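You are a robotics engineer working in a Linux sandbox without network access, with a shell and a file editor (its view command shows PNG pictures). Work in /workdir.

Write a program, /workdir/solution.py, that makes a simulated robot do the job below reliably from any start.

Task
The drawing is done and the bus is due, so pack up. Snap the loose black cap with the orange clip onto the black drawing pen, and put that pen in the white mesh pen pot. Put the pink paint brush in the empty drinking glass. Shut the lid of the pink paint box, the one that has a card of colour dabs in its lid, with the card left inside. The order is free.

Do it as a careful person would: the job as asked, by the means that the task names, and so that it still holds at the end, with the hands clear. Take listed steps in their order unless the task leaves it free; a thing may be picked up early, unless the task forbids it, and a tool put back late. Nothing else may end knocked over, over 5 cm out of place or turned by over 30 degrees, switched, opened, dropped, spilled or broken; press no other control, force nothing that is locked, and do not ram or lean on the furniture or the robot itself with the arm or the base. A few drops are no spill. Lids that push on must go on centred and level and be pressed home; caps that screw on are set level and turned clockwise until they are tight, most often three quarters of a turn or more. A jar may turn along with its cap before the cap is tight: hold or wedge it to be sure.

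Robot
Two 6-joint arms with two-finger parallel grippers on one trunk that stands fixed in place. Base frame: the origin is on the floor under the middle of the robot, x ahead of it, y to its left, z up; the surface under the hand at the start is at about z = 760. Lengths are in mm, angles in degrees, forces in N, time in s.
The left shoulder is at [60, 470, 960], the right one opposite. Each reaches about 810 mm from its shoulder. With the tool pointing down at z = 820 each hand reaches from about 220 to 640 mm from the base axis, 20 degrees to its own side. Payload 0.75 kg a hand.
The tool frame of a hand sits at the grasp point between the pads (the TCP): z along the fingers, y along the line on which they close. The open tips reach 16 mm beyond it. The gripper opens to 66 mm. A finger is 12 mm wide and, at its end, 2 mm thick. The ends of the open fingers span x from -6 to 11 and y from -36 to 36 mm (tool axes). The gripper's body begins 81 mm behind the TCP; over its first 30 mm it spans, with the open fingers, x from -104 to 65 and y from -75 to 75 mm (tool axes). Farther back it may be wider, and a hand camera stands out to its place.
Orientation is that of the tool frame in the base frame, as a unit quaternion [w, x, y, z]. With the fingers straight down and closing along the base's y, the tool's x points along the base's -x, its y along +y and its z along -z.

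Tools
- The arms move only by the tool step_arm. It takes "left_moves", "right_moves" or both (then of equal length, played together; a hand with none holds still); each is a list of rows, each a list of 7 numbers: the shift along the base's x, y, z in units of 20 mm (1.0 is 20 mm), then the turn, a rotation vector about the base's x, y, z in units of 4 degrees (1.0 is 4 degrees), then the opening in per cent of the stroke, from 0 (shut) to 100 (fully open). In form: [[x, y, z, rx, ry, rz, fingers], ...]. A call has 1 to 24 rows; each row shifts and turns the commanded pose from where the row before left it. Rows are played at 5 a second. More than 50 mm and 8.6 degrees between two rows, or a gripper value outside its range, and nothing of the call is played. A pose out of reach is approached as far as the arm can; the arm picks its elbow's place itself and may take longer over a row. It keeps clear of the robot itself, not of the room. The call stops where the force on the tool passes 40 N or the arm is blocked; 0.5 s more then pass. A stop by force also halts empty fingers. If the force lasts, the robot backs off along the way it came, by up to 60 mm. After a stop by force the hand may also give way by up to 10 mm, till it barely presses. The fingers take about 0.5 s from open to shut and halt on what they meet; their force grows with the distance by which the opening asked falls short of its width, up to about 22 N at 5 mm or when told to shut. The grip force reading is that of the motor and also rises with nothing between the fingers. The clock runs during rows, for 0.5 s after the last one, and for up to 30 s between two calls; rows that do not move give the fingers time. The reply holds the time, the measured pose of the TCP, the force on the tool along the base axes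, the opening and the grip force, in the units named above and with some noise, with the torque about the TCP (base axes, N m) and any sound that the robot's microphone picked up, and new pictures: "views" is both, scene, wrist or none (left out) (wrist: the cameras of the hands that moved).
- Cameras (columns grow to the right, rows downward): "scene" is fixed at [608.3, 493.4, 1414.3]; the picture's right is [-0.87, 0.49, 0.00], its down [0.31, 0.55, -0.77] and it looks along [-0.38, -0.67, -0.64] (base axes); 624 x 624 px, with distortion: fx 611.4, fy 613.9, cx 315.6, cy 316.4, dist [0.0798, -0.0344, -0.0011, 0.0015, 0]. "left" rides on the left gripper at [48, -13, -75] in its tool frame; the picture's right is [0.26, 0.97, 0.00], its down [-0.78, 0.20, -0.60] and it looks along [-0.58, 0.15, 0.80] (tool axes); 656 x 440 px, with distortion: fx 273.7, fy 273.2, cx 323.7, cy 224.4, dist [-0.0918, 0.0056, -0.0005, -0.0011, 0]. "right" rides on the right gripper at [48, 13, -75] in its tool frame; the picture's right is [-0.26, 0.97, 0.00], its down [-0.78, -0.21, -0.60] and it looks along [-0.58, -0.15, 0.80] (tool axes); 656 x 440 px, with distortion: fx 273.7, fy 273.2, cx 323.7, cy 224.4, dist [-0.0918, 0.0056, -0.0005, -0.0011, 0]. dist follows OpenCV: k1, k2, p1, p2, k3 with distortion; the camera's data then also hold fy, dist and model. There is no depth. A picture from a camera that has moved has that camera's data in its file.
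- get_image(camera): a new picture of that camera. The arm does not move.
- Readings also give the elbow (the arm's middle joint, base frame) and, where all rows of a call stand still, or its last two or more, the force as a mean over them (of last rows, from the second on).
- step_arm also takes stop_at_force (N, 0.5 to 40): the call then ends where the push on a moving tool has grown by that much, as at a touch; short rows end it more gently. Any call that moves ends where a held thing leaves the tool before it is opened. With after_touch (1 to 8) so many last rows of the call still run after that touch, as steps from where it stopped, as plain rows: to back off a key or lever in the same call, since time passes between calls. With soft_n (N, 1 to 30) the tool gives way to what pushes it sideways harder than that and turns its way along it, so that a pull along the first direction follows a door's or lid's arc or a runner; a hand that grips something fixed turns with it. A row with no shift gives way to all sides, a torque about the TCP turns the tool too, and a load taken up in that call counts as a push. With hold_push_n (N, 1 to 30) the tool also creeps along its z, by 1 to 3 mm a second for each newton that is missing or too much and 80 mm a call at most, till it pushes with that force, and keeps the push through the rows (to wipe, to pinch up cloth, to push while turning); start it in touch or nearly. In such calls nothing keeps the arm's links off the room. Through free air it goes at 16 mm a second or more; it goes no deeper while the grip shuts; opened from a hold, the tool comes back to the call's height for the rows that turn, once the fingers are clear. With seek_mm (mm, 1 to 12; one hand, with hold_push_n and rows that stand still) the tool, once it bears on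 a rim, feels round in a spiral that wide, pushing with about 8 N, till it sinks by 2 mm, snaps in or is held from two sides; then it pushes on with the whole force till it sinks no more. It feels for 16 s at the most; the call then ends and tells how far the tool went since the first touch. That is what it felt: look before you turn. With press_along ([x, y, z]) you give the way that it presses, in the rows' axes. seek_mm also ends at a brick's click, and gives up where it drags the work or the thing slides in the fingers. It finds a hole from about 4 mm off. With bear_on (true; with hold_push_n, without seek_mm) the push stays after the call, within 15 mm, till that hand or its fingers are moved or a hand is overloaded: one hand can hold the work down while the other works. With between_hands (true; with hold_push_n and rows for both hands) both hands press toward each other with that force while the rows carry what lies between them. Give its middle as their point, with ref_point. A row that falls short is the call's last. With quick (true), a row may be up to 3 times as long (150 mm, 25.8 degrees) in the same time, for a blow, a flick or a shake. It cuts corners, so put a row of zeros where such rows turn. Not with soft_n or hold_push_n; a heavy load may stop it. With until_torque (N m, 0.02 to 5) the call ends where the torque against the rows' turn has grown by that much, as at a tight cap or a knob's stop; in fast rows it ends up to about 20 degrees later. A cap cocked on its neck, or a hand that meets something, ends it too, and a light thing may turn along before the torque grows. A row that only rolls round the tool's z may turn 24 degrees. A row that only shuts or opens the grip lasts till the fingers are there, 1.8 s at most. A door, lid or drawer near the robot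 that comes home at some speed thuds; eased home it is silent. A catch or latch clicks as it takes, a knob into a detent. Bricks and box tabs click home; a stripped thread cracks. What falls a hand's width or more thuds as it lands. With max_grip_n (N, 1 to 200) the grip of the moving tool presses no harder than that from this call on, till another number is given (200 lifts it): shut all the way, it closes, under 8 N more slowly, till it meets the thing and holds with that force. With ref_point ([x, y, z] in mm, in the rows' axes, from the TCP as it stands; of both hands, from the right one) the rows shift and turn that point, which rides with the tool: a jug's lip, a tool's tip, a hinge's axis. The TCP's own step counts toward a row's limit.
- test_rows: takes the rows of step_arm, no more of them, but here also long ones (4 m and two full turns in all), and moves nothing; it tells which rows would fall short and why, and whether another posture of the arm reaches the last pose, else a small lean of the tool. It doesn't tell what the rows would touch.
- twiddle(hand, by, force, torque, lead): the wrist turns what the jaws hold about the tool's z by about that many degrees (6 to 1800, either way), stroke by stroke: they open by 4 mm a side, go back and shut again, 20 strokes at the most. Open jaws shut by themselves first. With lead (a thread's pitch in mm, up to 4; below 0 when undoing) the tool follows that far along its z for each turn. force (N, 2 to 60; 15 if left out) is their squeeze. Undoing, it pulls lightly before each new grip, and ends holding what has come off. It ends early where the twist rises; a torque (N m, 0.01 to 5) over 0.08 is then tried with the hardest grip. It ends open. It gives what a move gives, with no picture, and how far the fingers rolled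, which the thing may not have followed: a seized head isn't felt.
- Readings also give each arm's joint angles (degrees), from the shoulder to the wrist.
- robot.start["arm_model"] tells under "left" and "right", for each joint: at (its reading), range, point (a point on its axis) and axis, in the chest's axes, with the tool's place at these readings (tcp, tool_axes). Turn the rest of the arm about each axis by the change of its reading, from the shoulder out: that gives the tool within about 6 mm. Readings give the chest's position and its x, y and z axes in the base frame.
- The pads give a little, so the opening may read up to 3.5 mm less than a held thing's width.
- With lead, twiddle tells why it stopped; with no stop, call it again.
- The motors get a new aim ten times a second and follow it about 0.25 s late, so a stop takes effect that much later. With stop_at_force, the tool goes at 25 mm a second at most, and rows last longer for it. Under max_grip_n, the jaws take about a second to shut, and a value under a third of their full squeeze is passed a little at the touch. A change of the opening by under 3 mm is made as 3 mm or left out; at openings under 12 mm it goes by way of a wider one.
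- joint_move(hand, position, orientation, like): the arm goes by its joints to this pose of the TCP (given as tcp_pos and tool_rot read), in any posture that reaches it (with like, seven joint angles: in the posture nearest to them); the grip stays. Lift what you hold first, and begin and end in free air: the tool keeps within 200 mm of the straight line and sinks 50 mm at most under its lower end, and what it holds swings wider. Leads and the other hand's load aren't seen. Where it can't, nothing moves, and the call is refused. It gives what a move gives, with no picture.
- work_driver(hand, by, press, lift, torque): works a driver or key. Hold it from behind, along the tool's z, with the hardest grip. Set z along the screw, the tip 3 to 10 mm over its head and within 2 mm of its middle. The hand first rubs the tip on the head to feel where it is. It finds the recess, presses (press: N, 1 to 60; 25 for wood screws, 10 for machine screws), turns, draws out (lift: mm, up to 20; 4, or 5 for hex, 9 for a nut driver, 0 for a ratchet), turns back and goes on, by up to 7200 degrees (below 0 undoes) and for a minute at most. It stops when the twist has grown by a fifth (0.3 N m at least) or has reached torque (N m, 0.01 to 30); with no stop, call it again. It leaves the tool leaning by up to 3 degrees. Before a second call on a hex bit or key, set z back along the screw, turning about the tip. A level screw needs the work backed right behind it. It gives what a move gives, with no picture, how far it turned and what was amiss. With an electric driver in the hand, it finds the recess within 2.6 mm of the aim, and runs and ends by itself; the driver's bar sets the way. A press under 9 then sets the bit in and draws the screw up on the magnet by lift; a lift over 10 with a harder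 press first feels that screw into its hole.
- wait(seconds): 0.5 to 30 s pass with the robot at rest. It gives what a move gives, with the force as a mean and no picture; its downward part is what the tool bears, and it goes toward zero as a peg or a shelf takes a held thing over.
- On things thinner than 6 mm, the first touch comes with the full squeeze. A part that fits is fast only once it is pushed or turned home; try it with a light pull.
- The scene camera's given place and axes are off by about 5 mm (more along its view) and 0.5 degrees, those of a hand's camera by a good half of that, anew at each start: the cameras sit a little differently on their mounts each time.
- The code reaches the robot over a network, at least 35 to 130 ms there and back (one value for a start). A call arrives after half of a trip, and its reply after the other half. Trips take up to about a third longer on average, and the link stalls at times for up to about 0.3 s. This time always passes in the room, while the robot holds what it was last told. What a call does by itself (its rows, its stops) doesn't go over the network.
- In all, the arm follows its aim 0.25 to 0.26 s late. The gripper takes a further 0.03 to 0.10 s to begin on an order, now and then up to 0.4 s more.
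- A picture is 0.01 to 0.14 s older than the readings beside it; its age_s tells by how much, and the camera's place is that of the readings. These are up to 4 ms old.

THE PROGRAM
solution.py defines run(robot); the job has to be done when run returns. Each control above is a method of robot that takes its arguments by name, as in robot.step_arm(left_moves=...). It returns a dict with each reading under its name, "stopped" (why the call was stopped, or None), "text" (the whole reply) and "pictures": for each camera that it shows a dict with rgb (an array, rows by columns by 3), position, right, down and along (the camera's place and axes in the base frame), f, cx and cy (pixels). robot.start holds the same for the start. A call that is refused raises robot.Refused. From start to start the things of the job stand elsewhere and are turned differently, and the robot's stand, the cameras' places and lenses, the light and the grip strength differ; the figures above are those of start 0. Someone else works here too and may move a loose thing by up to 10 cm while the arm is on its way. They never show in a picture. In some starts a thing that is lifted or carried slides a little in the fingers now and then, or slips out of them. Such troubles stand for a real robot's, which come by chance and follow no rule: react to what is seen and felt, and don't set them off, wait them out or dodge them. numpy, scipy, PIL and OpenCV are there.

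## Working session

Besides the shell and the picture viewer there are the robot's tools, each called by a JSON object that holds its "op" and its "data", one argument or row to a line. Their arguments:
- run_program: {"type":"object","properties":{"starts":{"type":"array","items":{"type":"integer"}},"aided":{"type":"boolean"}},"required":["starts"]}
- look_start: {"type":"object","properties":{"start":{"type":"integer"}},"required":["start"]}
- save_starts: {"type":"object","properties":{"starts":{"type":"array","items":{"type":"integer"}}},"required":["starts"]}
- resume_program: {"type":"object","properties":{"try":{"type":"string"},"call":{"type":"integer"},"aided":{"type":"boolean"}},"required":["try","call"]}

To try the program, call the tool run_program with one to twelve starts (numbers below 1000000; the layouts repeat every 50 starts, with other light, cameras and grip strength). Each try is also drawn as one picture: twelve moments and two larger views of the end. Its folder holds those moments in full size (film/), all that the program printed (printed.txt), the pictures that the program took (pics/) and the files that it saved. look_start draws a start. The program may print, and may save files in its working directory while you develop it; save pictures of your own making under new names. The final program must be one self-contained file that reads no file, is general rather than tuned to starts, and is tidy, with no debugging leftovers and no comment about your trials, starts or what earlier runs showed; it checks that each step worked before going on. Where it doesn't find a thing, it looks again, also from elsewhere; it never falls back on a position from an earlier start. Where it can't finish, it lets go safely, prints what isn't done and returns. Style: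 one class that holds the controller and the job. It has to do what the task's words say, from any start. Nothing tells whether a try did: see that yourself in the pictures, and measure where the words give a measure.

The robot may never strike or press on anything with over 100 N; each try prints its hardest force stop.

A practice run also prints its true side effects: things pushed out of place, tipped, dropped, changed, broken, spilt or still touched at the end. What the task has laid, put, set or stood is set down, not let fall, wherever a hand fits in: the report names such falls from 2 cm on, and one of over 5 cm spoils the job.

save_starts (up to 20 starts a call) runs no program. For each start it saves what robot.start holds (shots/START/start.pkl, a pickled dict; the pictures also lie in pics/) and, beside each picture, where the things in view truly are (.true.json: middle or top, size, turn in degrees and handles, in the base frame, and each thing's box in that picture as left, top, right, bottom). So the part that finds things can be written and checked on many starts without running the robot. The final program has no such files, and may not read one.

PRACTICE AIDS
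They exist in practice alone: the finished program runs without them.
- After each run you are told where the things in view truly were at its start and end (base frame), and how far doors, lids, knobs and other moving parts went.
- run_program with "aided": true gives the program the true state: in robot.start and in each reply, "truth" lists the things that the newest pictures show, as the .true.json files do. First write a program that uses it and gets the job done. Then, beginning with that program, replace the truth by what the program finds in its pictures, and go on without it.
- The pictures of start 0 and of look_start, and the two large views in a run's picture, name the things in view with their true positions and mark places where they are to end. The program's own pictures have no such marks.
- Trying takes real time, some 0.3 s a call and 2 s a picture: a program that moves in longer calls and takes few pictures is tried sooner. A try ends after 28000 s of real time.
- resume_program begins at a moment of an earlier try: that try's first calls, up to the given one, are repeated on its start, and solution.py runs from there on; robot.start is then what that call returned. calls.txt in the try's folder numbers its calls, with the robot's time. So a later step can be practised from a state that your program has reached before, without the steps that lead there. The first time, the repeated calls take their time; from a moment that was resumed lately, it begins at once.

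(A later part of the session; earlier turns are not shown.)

```bash
cd /workdir/dev/parts && cat 00_head.py 10_arm.py
```

```text
"""Packs up after drawing: caps the pen and puts it in the pen pot, stands the
paint brush in the glass and shuts the paint box.

Lengths are in mm and angles in degrees, in the robot's base frame.
"""
import collections
import contextlib
import itertools
from types import SimpleNamespace as Record

import cv2
import numpy as np
from scipy.optimize import least_squares
from scipy.spatial.transform import Rotation

HANDS = ("left", "right")
X, Y, Z = np.eye(3)
TABLE = 760.0
PLATFORM = np.array([190.0, 700.0, 850.0])  # half sizes of the robot's own stand, with a margin
MOVED_BY = 100.0  # how far someone may move a thing
VESSEL_ROOM = 105.0  # kept clear above the table until the pot and the glass are found
CLUTTER_HEIGHT = 250.0  # kept clear above the table on either side of the work

# Each joint's give (degrees per N m of weight) and friction (degrees, and per N m).
JOINT_GIVE = np.array([0, 0.183, 0.105, 0.49, 0.17, 0])
JOINT_FRICTION = np.array([0.15, 0.53, 0.42, 0.17, 0.22, 0.18])
JOINT_LOAD_FRICTION = np.array([0, 0.086, 0, 0, 0, 0])

# The gripper: full opening, how far the tips reach past the TCP, and spheres
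# (x, y, z, radius in tool axes) round one finger (y from its pad) and the body.
STROKE = 66.0
TIP = 16.0
FINGER = np.array([[2, 0, 10, 6], [2, 2, 0, 10], [1, 5, -16, 14], [0, 9, -34, 19],
                   [0, 14, -56, 25]], float)
BODY = np.array([[x, y, -95, 16] for x in (-12, 12) for y in (-62, -31, 0, 31, 62)]
                + [[48, -13, -77, 15], [48, 13, -77, 15], [-75, 0, -118, 37],
                   [-5, 0, -130, 42], [0, 0, -190, 44]], float)
PICK_OPENING = 24.0
RETREAT = 40.0
PAD = np.array([2.3, 0.0, 7.0])  # where a thing is best held
# A finger's outline as cameras see it: z, least and greatest x, and thickness.
FINGER_OUTLINE = ((TIP + 1.5, -5.5, 10.5, 6), (-25, -19, 20, 25), (-45, -26, 26, 42), (-70, -26, 26, 44))

# The paint box, in its own frame: origin on the table under the middle of the
# body, x towards the hinge.
BOX_HALF = np.array([60.0, 80.0])
BOX_HEIGHT = 22.0
LID_LENGTH = 121.0
LID_THICK = 12.0
PANS = np.array([[-24.7 + 20.6 * row, -61.8 + 18.55 * column, 19.0]
                 for row in range(4) for column in range(7)])
PAN_COLOURS = np.array([list(bytes.fromhex(colour)) for colour in """
    2a201d 312c2c 36241d 69692d 3d2a20 5d7c1f 974721
    2a3226 333790 4db678 2b8788 2d2737 2d6aac 2a616f
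    42234a de321f ae351e 76201a 9d223c f43c2b e4282e
    f09b42 ee7046 d8941e f1832d eccf37 f2b32d ebc488""".split()], float)
DABS = np.array([[-33.5 - 20.3 * row, -61.0 + 17.1 * column, 4.5]  # in the lid's frame
                 for row in range(4) for column in range(7)])

# The pot and the glass: outer size, the rim's circle and half width, and the floor's height and radius.
VESSELS = {"pot": Record(radius=41.0, height=98.0, rim=39.0, rim_height=95.0, band=2.5, floor=3.0,
                         foot=36.0),
           "glass": Record(radius=38.0, height=105.0, rim=35.0, rim_height=102.5, band=1.5, floor=10.0,
                           foot=25.0)}

# The slim things, each measured from one end: the pen from its nib, the cap from
# its mouth, the capped pen from the cap's top and the brush from the handle's tip.
# Each has radii along it, blunt ends, a mark (colour, from, to, off the axis) and
# the score from which a sighting of it counts.
TONE, GLINT, ORANGE, PINK, BLACK, SEEN = range(6)
RODS = {
    "pen": Record(length=127.0, radius=5.0, ends=[1], mark=(GLINT, 2.5, 7.5, 0), sure=0.21,
                  profile=([9, 15, 26, 28, 45, 126], [1.7, 3.8, 3.9, 4.6, 4.9, 4.9])),
    "cap": Record(length=37.0, radius=5.7, ends=[0, 1], mark=(ORANGE, 14, 32, 6.8), sure=0.235,
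                  profile=([2, 34], [5.5, 5.5])),
    "capped pen": Record(length=136.5, radius=5.5, ends=[0, 1], mark=(ORANGE, 5, 23, 6.8), sure=0.24,
                         profile=([3, 37, 38, 135], [5.5, 5.5, 4.7, 4.9])),
    "brush": Record(length=190.0, radius=3.8, ends=[0], mark=(PINK, 3, 141, 0), sure=0.45,
                    profile=([2, 120, 144, 180], [1.9, 4.0, 3.1, 2.4]))}
CAP_DEPTH = 27.5  # how far the nib goes into the cap

# The ways to hold each: how far along it, and the angle between it and the
# fingers, which is positive where its first end is on the camera's side.
GRASPS = {"pen": [((52, 58), (66, 88))],
          "cap": [((23, 24), (135, 165)), ((23, 24), (108, 135))],
          "capped pen": [((112, 120), (112, 150)), ((112, 120), (-112, -150)),
                         ((16, 24), (30, 68)), ((16, 24), (-30, -68))],
          "brush": [((118, 138), (85, 130)), ((118, 138), (-85, -130))]}
# The same for a hand that takes a thing only to pass it on.
PASSING_GRASPS = {"pen": [((98, 108), (80, 125)), ((98, 108), (-80, -125))],
                  "capped pen": [((60, 76), (60, 120)), ((60, 76), (-60, -120))],
                  "brush": [((55, 70), (55, 100)), ((55, 70), (-55, -100))]}
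# The same where a thing is hemmed in, to bring it into the open.
ANY_GRASPS = {name: [(alongs, (40, 160)), (alongs, (-40, -160))] for name, alongs in
              (("pen", (30, 118)), ("cap", (12, 30)), ("capped pen", (45, 128)), ("brush", (55, 160)))}


class Trouble(Exception):
    """A step did not work out."""


class Slip(Trouble):
    """A hand has lost what it held."""


def unit(vector):
    return vector / np.linalg.norm(vector)


def turn(axis, angle):
    """The rotation by an angle about a unit axis."""
    x, y, z = axis
    cross = np.array([[0, -z, y], [z, 0, -x], [-y, x, 0]])
    angle = np.radians(angle)
    return np.eye(3) + np.sin(angle) * cross + (1 - np.cos(angle)) * cross @ cross


def rotation(vector):
    return Rotation.from_rotvec(vector, degrees=True).as_matrix()


def rotation_vector(matrix):
    return Rotation.from_matrix(matrix).as_rotvec(degrees=True)


def heading(angle):
    """The level unit vector that points so many degrees left of ahead."""
    return turn(Z, angle)[:, 0]


def bearing(vector):
    return np.degrees(np.arctan2(vector[1], vector[0]))


def angle_between(a, b):
    return np.degrees(np.arccos(np.clip(unit(a) @ unit(b), -1, 1)))


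def frame(z, x):
    """Axes with this z and an x as near as can be to the one given."""
    z = unit(z)
    x = unit(x - z * (x @ z))
    return np.column_stack([x, np.cross(z, x), z])


def blur(image, sigma):
    return cv2.GaussianBlur(np.asarray(image, np.float32), (0, 0), sigma)


class PackUp:
    """The controller and the job."""

    def __init__(self, robot):
        self.robot = robot
        self.state = robot.start
        self.random = np.random.default_rng(0)
        self.arm = {hand: self.describe_arm(hand) for hand in HANDS}
        self.note(robot.start)
        for hand, arm in self.arm.items():
            arm.aim = arm.read + 0.75 * self.lead(hand, arm.read, 0)
        self.box = None
        self.lane = None
        self.vessels = {}
        self.rods = {}  # the slim things that are on the table, as last seen
        self.homes = {}  # where each was taken from
        self.stood = {}  # the vessel over which each has left a hand
        self.alarms = collections.Counter()  # how often each thing has seemed to have moved
        self.heard = ""

    # ------------------------------------------------------------ kinematics

    def describe_arm(self, hand):
        """An arm's dimensions and the state that its controller keeps."""
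        model = self.state["arm_model"][hand]
        point = np.array(model["point"])
        upper = point[3] - point[1]
        picture = self.state["pictures"][hand]
        tcp, axes = self.read_pose(hand)
        return Record(
            side=np.sign(model["axis"][0][2]),
            shoulder=point[1] + self.state["chest position"],
            upper=np.linalg.norm(upper),
            crank=angle_between(upper, Z) - model["at"][1],
            fore=np.linalg.norm(point[5] - point[3]),
            tool=np.linalg.norm(model["tcp"] - point[5]),
            limits=np.delete(np.array(model["range"]), 2, axis=0),
            lens=axes.T @ (picture["position"] - tcp),
            lens_axes=axes.T @ frame(picture["along"], picture["right"]),
            offset=np.zeros(6),     # true minus read joint angles
            stand=np.eye(3),        # how the arm's base is tilted
            mount=np.zeros(6),      # the camera's shift and turn on its mount
            read=None,              # the joint angles as read
            aim=None,               # the commanded joint angles
            adrift=False,           # whether the robot has changed the command by itself
            way=np.zeros(6),        # the way each joint was last driven
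            opening=STROKE,
            load=None,              # the slim thing that it holds, in tool axes
            passing=False)          # whether it holds that only to pass it on

    def chain(self, hand, q, stand=None):
        """Each joint's place and axis, then the TCP's place and axes."""
        arm = self.arm[hand]
        base = (arm.stand if stand is None else stand) @ turn(Z, arm.side * q[0])
        elbow = arm.shoulder + arm.upper * base @ turn(Y, q[1] + arm.crank)[:, 2]
        fore = base @ turn(Y, q[1] + q[2]) @ turn(Z, arm.side * q[3])
        wrist = elbow + arm.fore * fore[:, 2]
        tool = fore @ turn(Y, q[4]) @ turn(Z, arm.side * q[5])
        places = np.array([arm.shoulder, arm.shoulder, elbow, wrist, wrist, wrist])
        axes = np.array([arm.side * base[:, 2], base[:, 1], base[:, 1], arm.side * fore[:, 2],
                         fore[:, 1], arm.side * tool[:, 2]])
        return places, axes, wrist + arm.tool * tool[:, 2], tool

    def forward(self, hand, q):
        return self.chain(hand, q)[2:]

    def nominal(self, hand, q):
        """The pose that the robot itself reckons for these joint readings."""
        return self.chain(hand, q, np.eye(3))[2:]

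    def jacobian(self, hand, q):
        places, axes, tcp, _ = self.chain(hand, q)
        return np.vstack([np.radians(np.cross(axes, tcp - places)).T, axes.T])

    def inverse(self, hand, tcp, axes):
        """Joint angles for a pose, whether or not they are within the limits."""
        arm = self.arm[hand]
        wrist = (tcp - arm.tool * axes[:, 2] - arm.shoulder) @ arm.stand
        span = np.linalg.norm(wrist)
        inner = [np.degrees(np.arccos(np.clip((a * a + span * span - b * b) / (2 * a * span), -1, 1)))
                 for a, b in ((arm.upper, arm.fore), (arm.fore, arm.upper))]
        slope = angle_between(wrist, Z)
        shoulder = slope - inner[0] - arm.crank
        rest = (arm.stand @ turn(Z, bearing(wrist)) @ turn(Y, slope + inner[1])).T @ axes
        return np.array([arm.side * bearing(wrist), shoulder, slope + inner[1] - shoulder,
                         arm.side * bearing(rest[:, 2]), angle_between(rest[:, 2], Z),
                         arm.side * bearing([-rest[2, 0], rest[2, 1]])])

    def joint_margin(self, hand, q):
        """Degrees left to the nearest limit, stretched elbow or straight wrist."""
        arm = self.arm[hand]
        low, high = arm.limits.T + [[4], [-4]]
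        low[2] = arm.crank + 19
        low[4] = 14
        return min((q - low).min(), (high - q).min())

    def read_pose(self, hand):
        w, x, y, z = self.state[hand + "_tool_rot"]
        return np.array(self.state[hand + "_tcp_pos"]), Rotation.from_quat([x, y, z, w]).as_matrix()

    def motor_joints(self, hand):
        """The joint readings, refined by the finer reading of the tool's pose."""
        q = np.delete(self.state[hand + "_joint angles"], 2)
        tcp, axes = self.nominal(hand, q)
        read_tcp, read_axes = self.read_pose(hand)
        weight = np.array([0.6, 0.6, 0.6, 1, 1, 1])
        miss = np.r_[read_tcp - tcp, rotation_vector(read_axes @ axes.T)]
        system = np.vstack([weight[:, None] * self.jacobian(hand, q), np.eye(6)])
        return q + np.linalg.lstsq(system, np.r_[weight * miss, np.zeros(6)], rcond=None)[0]

    def note(self, reply):
        """Takes in the readings of a reply."""
        self.state = reply
        for hand, arm in self.arm.items():
            arm.read = self.motor_joints(hand)

    def joints(self, hand):
        return self.arm[hand].read + self.arm[hand].offset

    def pose(self, hand):
        return self.forward(hand, self.joints(hand))

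    def held(self, hand):
        """A hand's load as it lies in the base frame."""
        load = self.arm[hand].load
        tcp, axes = self.pose(hand)
        return Record(name=load.name, end=tcp + axes @ load.end, axes=axes @ load.axes)

    @staticmethod
    def as_load(rod, tcp, axes):
        """A slim thing in the axes of a tool that has shut on it, and so centred it."""
        local = axes.T @ rod.axes
        return Record(name=rod.name, end=axes.T @ (rod.end - tcp) * [1, 0, 1],
                      axes=frame(local[:, 2] * [1, 0, 1], local[:, 0]))

    @staticmethod
    def carrying(load, end, axis, closing):
        """The tool pose that has a load's end at a place and its axis and the fingers' closing along these."""
        axes = frame(axis, closing) @ frame(load.axes[:, 2], Y).T
        return end - axes @ load.end, axes

    @staticmethod
    def middle(rod):
        return rod.end + rod.axes[:, 2] * RODS[rod.name].length / 2

    # ------------------------------------------------------------- clearance

    def hand_spheres(self, opening):
        """Spheres round the gripper, in tool axes; the fingers' come first."""
        finger = FINGER + [0, opening / 2, 0, 0]
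        return np.vstack([finger, finger * [1, -1, 1, 1], BODY])

    @staticmethod
    def rod_spheres(rod):
        kind = RODS[rod.name]
        along = np.linspace(kind.radius, kind.length - kind.radius, 16)[:, None]
        return np.c_[rod.end + along * rod.axes[:, 2], np.full(16, kind.radius)]

    @staticmethod
    def rod_distance(rod, points):
        """How far points are from the axis of a slim thing."""
        along = np.clip((points - rod.end) @ rod.axes[:, 2], 0, RODS[rod.name].length)
        return np.linalg.norm(points - rod.end - along[..., None] * rod.axes[:, 2], axis=-1)

    def spheres(self, hand, q, opening=None, loaded=True):
        """Spheres round the gripper, the forearm and the load, which may have swivelled a little."""
        arm = self.arm[hand]
        places, _, tcp, axes = self.chain(hand, q)
        forearm = places[2] + np.linspace(0, 0.8, 5)[:, None] * (places[3] - places[2])
        local = [self.hand_spheres(arm.opening if opening is None else opening),
                 np.c_[(forearm - tcp) @ axes, np.full(5, 40)]]
        if loaded and arm.load:
            local.append(self.rod_spheres(arm.load))
            local[-1][:, 3] += 0.05 * np.linalg.norm(local[-1][:, :3], axis=1)
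        local = np.vstack(local)
        return np.c_[tcp + local[:, :3] @ axes.T, local[:, 3]]

    def room_gaps(self, spheres, ignore=()):
        """How far spheres keep from each thing that stands on the table or beside it."""
        points = spheres[:, :3]
        gaps = [points[:, 2] - TABLE - VESSEL_ROOM] if len(self.vessels) < len(VESSELS) else []

        def block(local, half):
            outside = np.abs(local) - half
            return np.linalg.norm(np.maximum(outside, 0), axis=1) + np.minimum(outside.max(1), 0)

        for name, vessel in self.vessels.items():
            if name not in ignore:
                local = np.c_[np.linalg.norm(points[:, :2] - vessel.place[:2], axis=1), points[:, 2] - TABLE]
                length = max((RODS[rod].length for rod in self.stood if self.stood[rod] == name), default=0)
                size = np.array([VESSELS[name].radius, VESSELS[name].height])
                gaps.append(block(local, size + max(length - 110, 0) * np.array([0.5, 1])))
        for name, rod in self.rods.items():
            if name not in ignore:
                gaps.append(self.rod_distance(rod, points) - RODS[name].radius)
        gaps.append(block(points, PLATFORM))
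        if self.lane:
            for wall, side in ((self.lane.left, 1), (self.lane.right, -1)):
                middle = [self.lane.front + 1000, wall + 1000 * side, TABLE]
                gaps.append(block(points - middle, [1000, 1000, CLUTTER_HEIGHT]))
        if self.box and "box" not in ignore:
            local = (points - self.box.place) @ turn(Z, self.box.yaw)
            gaps.append(block(local, [*BOX_HALF, BOX_HEIGHT]))
            hinge, axes = self.lid_frame(self.box, self.box.lid)
            half = np.array([LID_LENGTH / 2, BOX_HALF[1], LID_THICK / 2])
            gaps.append(block((points - hinge) @ axes - half * [-1, 0, 1], half))
        return (gaps - spheres[:, 3]).min(1)

    def berth(self, spheres):
        """How far spheres keep from wherever someone might move the vessels."""
        gaps = [np.maximum(np.linalg.norm(spheres[:, :2] - vessel.place[:2], axis=1) - VESSELS[name].radius - MOVED_BY,
                           spheres[:, 2] - TABLE - VESSELS[name].height) - spheres[:, 3]
                for name, vessel in self.vessels.items()]
        return np.min(gaps, initial=MOVED_BY)

    def gaps(self, hand, q, opening=None, ignore=()):
        """The distances from an arm to each thing, to the table and to the other arm.

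        Things, the "table", the other "arm" and the "load" may be ignored; even
        so the gripper's body stays above whatever low clutter lies on the table.
        """
        own = self.spheres(hand, q, opening, "load" not in ignore)
        height = own[:, 2] - own[:, 3] - TABLE
        gaps = [*self.room_gaps(own, ignore), height[2 * len(FINGER):][:len(BODY)].min() - 22]
        if "table" not in ignore:
            gaps.append(height.min() - 10)
        if "arm" not in ignore:
            gaps.append(self.sphere_gap(own, self.spheres(self.other(hand), self.joints(self.other(hand)))))
        return np.array(gaps)

    @staticmethod
    def sphere_gap(a, b):
        apart = np.linalg.norm(a[:, None, :3] - b[None, :, :3], axis=2)
        return (apart - a[:, None, 3] - b[None, :, 3]).min()

    @staticmethod
    def other(hand):
        return HANDS[1 - HANDS.index(hand)]

    @staticmethod
    def lid_frame(box, angle):
        """The hinge's middle and the lid's axes: it runs along -x, z is its outside."""
        axes = turn(Z, box.yaw)
        return box.place + axes @ [BOX_HALF[0], 0, BOX_HEIGHT], axes @ turn(Y, angle)
```

```bash
cd /workdir/dev/parts && cat 20_move.py 30_cam.py
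```

```text
    # ---------------------------------------------------------------- motion

    def slack(self, hand, q):
        """How far each joint sags under its command, and how far friction lets it trail."""
        places, axes, _, tool = self.chain(hand, q)
        weights = np.array([0.0181 * (places[2] - places[0]), 0.0131 * (places[3] - places[2]), tool[:, 2]])
        borne = np.array([weights[first:].sum(0) for first in (0, 0, 1, 2, 2, 2)])
        torque = (axes * np.cross(borne, Z)).sum(1)
        return -JOINT_GIVE * torque, JOINT_FRICTION + JOINT_LOAD_FRICTION * abs(torque)

    def lead(self, hand, q, way):
        """How far the command must be ahead of joints that slide this way (1, -1 or 0 for at rest)."""
        sag, trail = self.slack(hand, q)
        return way * trail - sag

    def neutral(self, hand):
        """The command under which an arm's joints neither pull nor push."""
        return self.arm[hand].read + self.lead(hand, self.arm[hand].read, 0)

    def rows(self, hand, aims):
        """The rows that take an arm's commanded joint angles through this list."""
        arm = self.arm[hand]
        poses = [self.nominal(hand, q) for q in [arm.aim, *aims]]
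        return np.array([[*((tcp - tcp0) / 20), *(rotation_vector(axes @ axes0.T) / 4), 100 * arm.opening / STROKE]
                         for (tcp0, axes0), (tcp, axes) in zip(poses, poses[1:])]).tolist()

    def command(self, aims):
        """Takes the command of one arm or of both through a list of joint angles; tells whether it got through."""
        for first in range(0, max(map(len, aims.values())), 24):
            part = {hand: path[first:first + 24] for hand, path in aims.items()}
            self.note(self.robot.step_arm(**{hand + "_moves": self.rows(hand, part[hand]) for hand in part}))
            self.heard += " ".join(line for line in self.state["text"].splitlines() if "heard" in line)
            halted = self.state["stopped"] or "out of reach" in self.state["text"]
            for hand, arm in self.arm.items():
                if halted:
                    arm.aim, arm.way, arm.adrift = self.neutral(hand), np.zeros(6), True
                elif hand in part:
                    arm.aim = part[hand][-1]
            self.check_loads()
            if halted:
                return False
        return True

    def check_loads(self):
        for hand, arm in self.arm.items():
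            if arm.load and self.state[hand + "_grip_width"] < 2:
                raise Slip("the %s slipped out of the %s hand" % (self.write_off(hand), hand))

    def write_off(self, hand):
        """Takes a hand's load to be on the table below it from now on; gives its name."""
        rod, self.arm[hand].load = self.held(hand), None
        kind = RODS[rod.name]
        below = self.middle(rod) * [1, 1, 0] + TABLE * Z
        if rod.name == "cap" and rod.axes[2, 2] > 0.7:
            end, axes = below, frame(Z, rod.axes[:, 0])
        else:
            axes = frame(heading(bearing(rod.axes[:, 2])), Z)
            end = below + kind.radius * Z - axes[:, 2] * kind.length / 2
        self.rods[rod.name] = Record(name=rod.name, end=end, axes=axes, score=0, sure=False)
        for name, vessel in self.vessels.items():
            if np.linalg.norm(below - vessel.place) < VESSELS[name].radius:
                self.stood[rod.name] = name
        return rod.name

    def follow(self, hand, path):
        """Drives an arm along a list of true joint angles, making up for sag and friction.

        A joint that only goes on a little keeps the lead that it has.
        """
        arm = self.arm[hand]
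        if arm.adrift:
            self.relax(hand)
        last = first = self.joints(hand)
        kept = arm.aim - (last - arm.offset) - self.lead(hand, last, arm.way)
        aims = [arm.aim]
        for q in path:
            way = np.where(abs(q - last) > 0.02, np.sign(q - last), arm.way)
            kept *= (way == arm.way) & (abs(q - first) < 0.6)
            arm.way, last = way, q
            goal = q - arm.offset + self.lead(hand, q, way) + kept
            aims += list(np.linspace(aims[-1], goal, self.row_count(hand, aims[-1], goal, 45, 8) + 1)[1:])
        return self.command({hand: aims[1:]})

    def row_count(self, hand, start, end, shift, twist):
        """How many rows of at most this shift and twist lie between two postures."""
        (tcp0, axes0), (tcp, axes) = self.forward(hand, start), self.forward(hand, end)
        return int(np.ceil(max(np.linalg.norm(tcp - tcp0) / shift,
                               np.linalg.norm(rotation_vector(axes @ axes0.T)) / twist, 1e-6)))

    def sweep(self, hand, start, end):
        """An eased path in joint space. A stretched elbow goes slowly, since its
        friction would else read as a blow on the tool."""
        marks = np.linspace(start, end, 9)
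        pace = []
        for a, b in zip(marks, marks[1:]):
            elbow_step = np.interp(min(a[2], b[2]), [30, 70], [1.2, 7])
            pace.append(max(self.row_count(hand, a, b, 3, 0.65) / 10, abs(b[2] - a[2]) / elbow_step))
        count = int(sum(pace)) + 3
        speed = np.minimum(np.minimum(np.arange(count), np.arange(count)[::-1]) + 1, 3)
        parts = np.interp(np.cumsum(speed) / speed.sum(), np.cumsum([0, *pace]) / sum(pace), np.linspace(0, 1, 9))
        return list(start + parts[:, None] * (end - start))

    def line(self, hand, start, end, step=10.0):
        """Joint angles along the straight line between two poses; None if out of reach."""
        shift, twist = end[0] - start[0], rotation_vector(end[1] @ start[1].T)
        count = int(max(np.linalg.norm(shift) / step, np.linalg.norm(twist) / 4)) + 1
        path = np.array([self.inverse(hand, start[0] + part * shift, rotation(part * twist) @ start[1])
                         for part in np.linspace(0, 1, count + 1)])
        if abs(np.diff(path, axis=0)).max() > 25 or min(self.joint_margin(hand, q) for q in path[1:]) < -3:
            return None
        return list(path[1:])

    def settle(self, hand, goal, tolerance=1.0, point=TIP * Z):
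        """Nudges an arm until a point of its tool is where these joint angles would put it.

        The big joints move in jerks, so they are left alone once they are
        near, and the wrist takes up the rest across the fingers.
        """
        tcp, axes = self.forward(hand, goal)
        weight = np.zeros((6, 6))
        weight[:3, :3] = np.diag([1, 1, 0.4]) @ axes.T
        weight[:3, 3:] = weight[:3, :3] @ np.radians(np.cross(np.eye(3), axes @ point)).T
        weight[3:, 3:] = 0.3 * np.eye(3)
        tries = np.zeros(6)
        for _ in range(5):
            q = self.joints(hand)
            now, now_axes = self.forward(hand, q)
            miss = weight @ np.r_[tcp - now, rotation_vector(axes @ now_axes.T)]
            if np.linalg.norm(miss) < tolerance:
                return
            jacobian = weight @ self.jacobian(hand, q)
            best = None
            for big in ([], [0], [1], [2], [0, 1], [0, 2], [1, 2], [0, 1, 2]):
                used = big + [3, 4, 5]
                step = np.zeros(6)
                step[used] = np.linalg.lstsq(jacobian[:, used], miss, rcond=None)[0]
                back = step * self.arm[hand].way < 0
                cost = np.linalg.norm(miss - jacobian @ step) + (0.15 + 0.25 * back)[big].sum()
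                if best is None or cost < best[0]:
                    best = cost, step
            step = 0.85 * best[1] * (abs(best[1]) > 0.05)
            if not self.follow(hand, [q + step * (1 + 0.6 * tries)]):
                return
            stuck = abs(self.joints(hand) - q) < 0.3 * abs(step)
            tries = stuck * np.minimum(tries + 1, 2)

    def glide(self, hand, tcp, axes=None, step=10.0, tolerance=None):
        """Moves the tool in a straight line."""
        start = self.pose(hand)
        path = self.line(hand, start, (tcp, start[1] if axes is None else axes), step)
        if path is None:
            raise Trouble("a straight move is out of reach")
        done = self.follow(hand, path)
        if done and tolerance:
            self.settle(hand, path[-1], tolerance)
        return done

    def route(self, hand, goal, roundabout=False):
        """The roomiest of some ways to these joint angles; None if none is clear. A load stays above the table."""
        start = self.joints(hand)
        loaded = bool(self.arm[hand].load)

        def room(q):
            to_edge = [self.forward(hand, q)[0][0] - self.lane.front + 55] if loaded else []
            return np.r_[self.gaps(hand, q), to_edge], self.berth(self.spheres(hand, q))

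        def shortfall(q):
            """What the start or the goal is close to may be passed closely near there."""
            away = abs(ends - q).max(1)
            gaps, berth = room(q)
            wanted = np.minimum((end_gaps + 0.4 * away[:, None]).min(0) - 3, 35)
            if (gaps < np.minimum(wanted, 10)).any():
                return np.inf
            return max(*(wanted - gaps), 0) + 0.15 * max(min(*(end_berths + 2 * away - 3), 10) - berth, 0)

        def raised(q, lift):
            tcp, axes = self.forward(hand, q)
            back = unit((self.arm[hand].shoulder - tcp) * [1, 1, 0])
            return self.inverse(hand, tcp + lift * (Z + 0.4 * back), axes)

        def detour(scatter):
            middle = raised((start + goal) / 2, self.random.uniform(0, 200)) + self.random.normal(0, scatter, 6)
            up, down = self.random.uniform(20, 120, 2)
            return [middle] if self.random.random() < 0.4 else [raised(start, up), middle, raised(goal, down)]

        ends = np.array([start, goal])
        end_gaps, end_berths = map(np.array, zip(room(start), room(goal)))
        lifts = (0, 50), (50, 0), (30, 80), (80, 30), (90, 90), (160, 160), (240, 240)
        routes = [] if roundabout else [[]] + [[raised(start, up), raised(goal, down)] for up, down in lifts]
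        best, least = None, np.inf
        for index, marks in enumerate(itertools.chain(routes, map(detour, np.linspace(12, 40, 800)))):
            if best and index > 100:
                break
            if all(self.joint_margin(hand, q) > 0 for q in marks):
                marks = [start, *marks, goal]
                path = [q for a, b in zip(marks, marks[1:]) for q in self.sweep(hand, a, b)]
                worst = 0
                for q in self.random.permutation(path + [(a + b) / 2 for a, b in zip(path, path[1:]) if loaded]):
                    worst = max(worst, shortfall(q))
                    if worst + len(path) / 5 >= least:
                        break
                else:
                    best, least = path, worst + len(path) / 5
                    if worst < 2:
                        break
        return best

    def travel(self, hand, goal, tolerance=None):
        """Takes an arm to these joint angles. A stop on the way may be mere friction, so it tries again."""
        for attempt in range(3):
            path = self.route(hand, goal, attempt == 2)
            if not path:
                raise Trouble("no clear way for the %s arm" % hand)
            if self.follow(hand, path):
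                return self.settle(hand, goal, tolerance) if tolerance else None
        raise Trouble("the %s arm was stopped on its way" % hand)

    def press(self, forces):
        """Has one hand or both lean on what they touch with about the force given, without pushing it sideways."""
        goals = {}
        for hand, force in forces.items():
            arm, q = self.arm[hand], self.joints(hand)
            torque = np.degrees(force @ self.jacobian(hand, q)[:3]) / 1000
            arm.way = np.clip(torque, -1, 1)
            goals[hand] = arm.read + self.lead(hand, q, arm.way) + 0.65 * JOINT_GIVE * torque
        count = max(self.row_count(hand, self.arm[hand].aim, goal, 4, 3) for hand, goal in goals.items())
        return self.command({hand: np.linspace(self.arm[hand].aim, goal, count + 1)[1:] for hand, goal in goals.items()})

    def relax(self, *hands):
        """Takes the strain off arms. A command that is adrift is given anew as a whole pose."""
        for hand in hands:
            arm, goal = self.arm[hand], self.neutral(hand)
            if arm.adrift:
                tcp, axes = self.nominal(hand, goal)
                with contextlib.suppress(self.robot.Refused):
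                    self.note(self.robot.joint_move(
                        hand=hand, position=tcp.tolist(), like=list(self.state[hand + "_joint angles"]),
                        orientation=np.roll(Rotation.from_matrix(axes).as_quat(), 1).tolist()))
                    arm.aim, arm.adrift = goal, bool(self.state["stopped"])
        self.press({hand: np.zeros(3) for hand in hands})

    def grip(self, hand, opening):
        """Sets the fingers; gives the width that they come to."""
        arm = self.arm[hand]
        arm.opening = opening
        self.command({hand: [arm.aim]})
        return self.state[hand + "_grip_width"]

    def park(self, hand):
        arm = self.arm[hand]
        place = arm.shoulder + [190, 150 * arm.side, 150]
        q = self.inverse(hand, place, frame(-Z, -heading(35 * arm.side)))
        if abs(q - self.joints(hand)).max() > 5:
            self.travel(hand, q)

    def make_way(self, hand, point):
        """Takes a hand away from where the other is to work; a load stays low over the table."""
        if not self.arm[hand].load:
            return self.park(hand)
        tcp, axes = self.pose(hand)

        def rate(x, y, z, yaw):
            place = np.array([x, y, z])
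            plan = self.ease(hand, [(place, turn(Z, yaw) @ axes)], needed=20)
            if plan:
                apart = np.linalg.norm(self.spheres(hand, plan.postures[0])[:, :2] - point[:2], axis=1).min()
                plan.score += min(apart, 190) / 2 - z / 10 - abs(plan.postures[0] - self.joints(hand)).max() / 6
            return plan

        sideways = sorted(point[1] - self.arm[hand].side * np.array([80, 330]))
        plan = self.best_of(rate, [self.lane.front, sideways[0], TABLE + 50, -60],
                            [self.lane.front + 130, sideways[1], TABLE + 280, 60], 500)
        if plan:
            self.travel(hand, plan.postures[0])

    # -------------------------------------------------------------- planning

    def best_of(self, rate, low, high, count=1200):
        """A random search for the values to which rate() gives the plan of the highest score."""
        low, high = np.array([low, high], float)
        best = None
        for index in range(3 * count):
            values = self.random.uniform(low, high)
            if best and index > 0.6 * count:
                values = np.clip(best.values + 0.2 * (values - (low + high) / 2), low, high)
            plan = rate(*values)
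            if plan and (not best or plan.score > best.score):
                best, plan.values = plan, values
            if best and index > count and (index - count) % (count // 3) == 0:
                break
        return best

    def ease(self, hand, poses, opening=None, ignore=(), needed=3):
        """A plan for a run of tool poses, scored by how far it keeps from limits and things; None if too near."""
        postures = [self.inverse(hand, *pose) for pose in poses]
        margin = min(self.joint_margin(hand, q) for q in postures)
        if margin < 4 or abs(np.diff(postures, axis=0)).max(initial=0) > 50:
            return None
        gap = min(self.gaps(hand, q, opening, ignore).min() for q in postures)
        if gap < needed:
            return None
        berth = min(self.berth(self.spheres(hand, q, opening)) for q in postures)
        return Record(hand=hand, poses=poses, postures=postures,
                      score=min(margin, 22) + min(gap, 18) + min(berth, 0) / 15)

    # --------------------------------------------------------------- cameras

    def look(self, hand, shown=None):
        """A new picture of a hand's camera, with the camera's place and the picture's features."""
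        self.note(self.robot.wait(seconds=0.5))
        self.check_loads()
        picture = self.robot.get_image(camera=hand)["pictures"][hand]
        view = Record(camera=hand, q=self.arm[hand].read, rgb=picture["rgb"].astype(np.float32),
                      focal=np.array([picture["f"], picture["fy"]]),
                      middle=np.array([picture["cx"], picture["cy"]]),
                      dist=np.array(picture["dist"], float))
        view.place, view.axes = self.hand_camera(hand, view.q)
        view.maps = self.features(view.rgb, self.free_sight(view, shown))
        return view

    def hand_camera(self, hand, reading):
        """Place and axes of a hand's camera at these joint readings."""
        arm = self.arm[hand]
        tcp, axes = self.forward(hand, reading + arm.offset)
        return (tcp + axes @ (arm.lens + arm.lens_axes @ arm.mount[:3]),
                axes @ arm.lens_axes @ rotation(arm.mount[3:]))

    def vantages(self, hand, target, distances, count, accept, busy):
        """Postures, as unlike each other as can be, from which a hand's camera has a free sight of a point.

        They keep out of the way of the postures that the other arm is busy in.
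        """
        arm, other = self.arm[hand], self.other(hand)
        outward = bearing(target - arm.shoulder)
        busy = busy or [self.joints(other)]
        blocking = self.spheres(other, busy[0], loaded=False)
        swept = np.vstack([self.spheres(other, q) for q in busy])
        aimed_at = [name for name, vessel in self.vessels.items() if np.linalg.norm((target - vessel.place)[:2]) < 50]
        postures, roomy = [], []
        for _ in range(6000):
            yaw, pitch, roll, spin = self.random.uniform([-45, -15, -40, -110], [45, 75, 40, 110])
            axes = turn(Z, outward + yaw) @ turn(X, roll) @ turn(Y, 180 - pitch) @ turn(Z, spin)
            aside = [-0.22, self.random.uniform(-0.6, 0.6), 1] if arm.load else [-0.35, -0.13 * arm.side, 1]
            sight = axes @ unit(np.array(aside))
            if not accept(sight):
                continue
            distance = self.random.uniform(*distances)
            q = self.inverse(hand, target - sight * distance - axes @ arm.lens, axes)
            if abs(q[3]) > 130 or self.joint_margin(hand, q) < 10:
                continue
            line = np.c_[target - np.linspace(25, distance - 30, 16)[:, None] * sight, np.zeros(16)]
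            opening = None if arm.load else STROKE
            own = self.spheres(hand, q, opening)
            if (self.gaps(hand, q, opening).min() > 25 and self.sphere_gap(own, swept) > 25
                    and self.sphere_gap(line, own[2 * len(FINGER) + len(BODY):]) > 8
                    and self.sphere_gap(line, blocking) > 3
                    and (not self.rods or self.room_gaps(line, [*RODS, *aimed_at]).min() > 1)
                    and (not arm.load or own[0, 0] > self.lane.front - 30)):
                postures.append(q)
                roomy += [q] * bool(self.berth(own) > 5)
                if len(roomy) == 14 * count:
                    break
        postures = roomy if len(roomy) > 2 * count else postures
        if not postures:
            return []
        scaled = np.array(postures) * [2, 1.5, 1, 1, 1.5, 0.6]
        chosen = [np.abs(postures - self.joints(hand)).max(1).argmin()]
        while len(chosen) < min(count, len(postures)):
            chosen.append(np.linalg.norm(scaled[:, None] - scaled[chosen], axis=2).min(1).argmax())
        return sorted((postures[i] for i in chosen), key=lambda q: abs(q[5] - postures[chosen[0]][5]))

    def look_at(self, hand, target, distances, count, accept, shown=None, busy=None):
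        """Pictures of a point from several sides, along lines of sight that are accepted."""
        views = []
        for q in self.vantages(hand, target, distances, count, accept, busy):
            try:
                self.travel(hand, q)
            except Slip:
                raise
            except Trouble:
                continue
            if not self.arm[hand].load and self.arm[hand].opening < STROKE:
                self.grip(hand, STROKE)
            views.append(self.look(hand, shown))
        return views

    def watch_over(self, plan, target, nearest, accept):
        """Posts the idle hand where it can watch a plan being carried out; gives its first picture in a list."""
        for near in range(nearest, 400, 80):
            views = self.look_at(self.other(plan.hand), target, (near, near + 80), 1, accept, plan.hand, plan.postures)
            if views:
                return views
        self.park(self.other(plan.hand))
        return []

    @staticmethod
    def project(view, points, camera=None):
        """Pixels of points; those behind or far beside the camera go off the picture."""
        place, axes = camera or (view.place, view.axes)
        local = (points - place) @ axes
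        depth = local[..., 2]
        x, y = (local[..., i] / np.maximum(depth, 1e-3) for i in (0, 1))
        square = x * x + y * y
        k1, k2, p1, p2, k3 = view.dist
        radial = 1 + square * (k1 + square * (k2 + square * k3))
        bent = np.stack([x * radial + 2 * p1 * x * y + p2 * (square + 2 * x * x),
                         y * radial + p1 * (square + 2 * y * y) + 2 * p2 * x * y], axis=-1)
        return np.where(((depth > 1) & (square < 4.5))[..., None], bent * view.focal + view.middle, -1e4)

    @staticmethod
    def rays(view, pixels):
        matrix = np.array([[view.focal[0], 0, view.middle[0]], [0, view.focal[1], view.middle[1]], [0, 0, 1]])
        flat = cv2.undistortPointsIter(np.asarray(pixels, float).reshape(-1, 1, 2), matrix, view.dist,
                                       None, None, (cv2.TERM_CRITERIA_COUNT, 20, 0))[:, 0]
        rays = np.c_[flat, np.ones(len(flat))] @ view.axes.T
        return rays / np.linalg.norm(rays, axis=1, keepdims=True)

    def unproject(self, view, pixels, height):
        """The points at this height that the pixels show."""
        rays = self.rays(view, pixels)
        return view.place + rays * (height - view.place[2]) / rays[:, 2:]

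    def cover(self, view, mask, points):
        """Clears a mask where a view shows the solid that these points span."""
        pixels = self.project(view, points)
        pixels = pixels[pixels[:, 0] > -5e3]
        if len(pixels):
            cv2.fillConvexPoly(mask, cv2.convexHull(pixels.astype(np.int32)), 0)

    def free_sight(self, view, shown=None):
        """1 where a view is not blocked by the arms or their loads, bar the load of the hand shown."""
        mask = np.ones(view.rgb.shape[:2], np.float32)
        circle = np.exp(2j * np.pi * np.arange(12) / 12)[:, None]
        for hand in HANDS:
            tcp, axes = self.pose(hand)
            half = self.state[hand + "_grip_width"] / 2
            corners = np.array([[x, half + y, z] for z, low, high, outer in FINGER_OUTLINE
                                for x in (low, high) for y in (-2, outer)])
            edges = np.vstack([np.linspace(a, b, 8) for a, b in itertools.combinations(corners, 2)])
            for side in (-1, 1):
                self.cover(view, mask, tcp + (edges * [1, side, 1]) @ axes.T)
            spheres = self.spheres(hand, self.joints(hand), loaded=False)[2 * len(FINGER):] * (hand != view.camera)
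            if self.arm[hand].load and hand != shown:
                spheres = np.vstack([spheres, self.rod_spheres(self.held(hand)) + [0, 0, 0, 3]])
            for sphere in spheres[spheres[:, 3] > 0]:
                across = frame(sphere[:3] - view.place, view.axes[:, 0])
                ring = circle.real * across[:, 0] + circle.imag * across[:, 1]
                self.cover(view, mask, sphere[:3] + 1.2 * sphere[3] * ring)
        return mask

    @staticmethod
    def features(rgb, mask):
        """Maps of what the things are told by, in the order of TONE to SEEN."""
        smooth = blur(rgb, 0.6) + 15
        red, green, blue = np.log(smooth).transpose(2, 0, 1)
        tone = np.log(smooth.mean(2))
        ground = cv2.morphologyEx(tone, cv2.MORPH_OPEN, np.ones((9, 9), np.uint8))
        glint = (tone - ground - 0.25) / 0.9 * (ground < 4.7) - 2 * abs(red - blue - blur(red - blue, 6))
        orange = np.minimum(red - green, green - blue) / 0.3 - 1
        orange -= 3 * np.maximum(cv2.morphologyEx(orange, cv2.MORPH_OPEN, np.ones((15, 15), np.uint8)) + 0.5, 0)
        pink = np.minimum(red - green, 2 * (blue - green) + 0.4) / 0.4 - 0.7
        black = np.minimum((5.15 - np.maximum(red, blue)) / 0.4, 2 - abs(red - blue) / 0.35)
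        return np.dstack([tone, *np.clip([glint, orange, pink, black], 0, 1), mask]).astype(np.float32)

    def sample(self, view, image, points):
        """An image's values where these points lie; zero off the picture."""
        pixels = self.project(view, points).astype(np.float32)
        values = cv2.remap(image, pixels.reshape(len(pixels), -1, 2), None, cv2.INTER_LINEAR)
        return values.reshape(pixels.shape[:-1] + image.shape[2:])

    @staticmethod
    def level_grid(low, high, height, step):
        """Points of a level rectangle: rows run along x, columns along y."""
        x, y = np.meshgrid(np.arange(low[0], high[0], step), np.arange(low[1], high[1], step), indexing="ij")
        return np.stack([x, y, np.full_like(x, height)], axis=-1)
```

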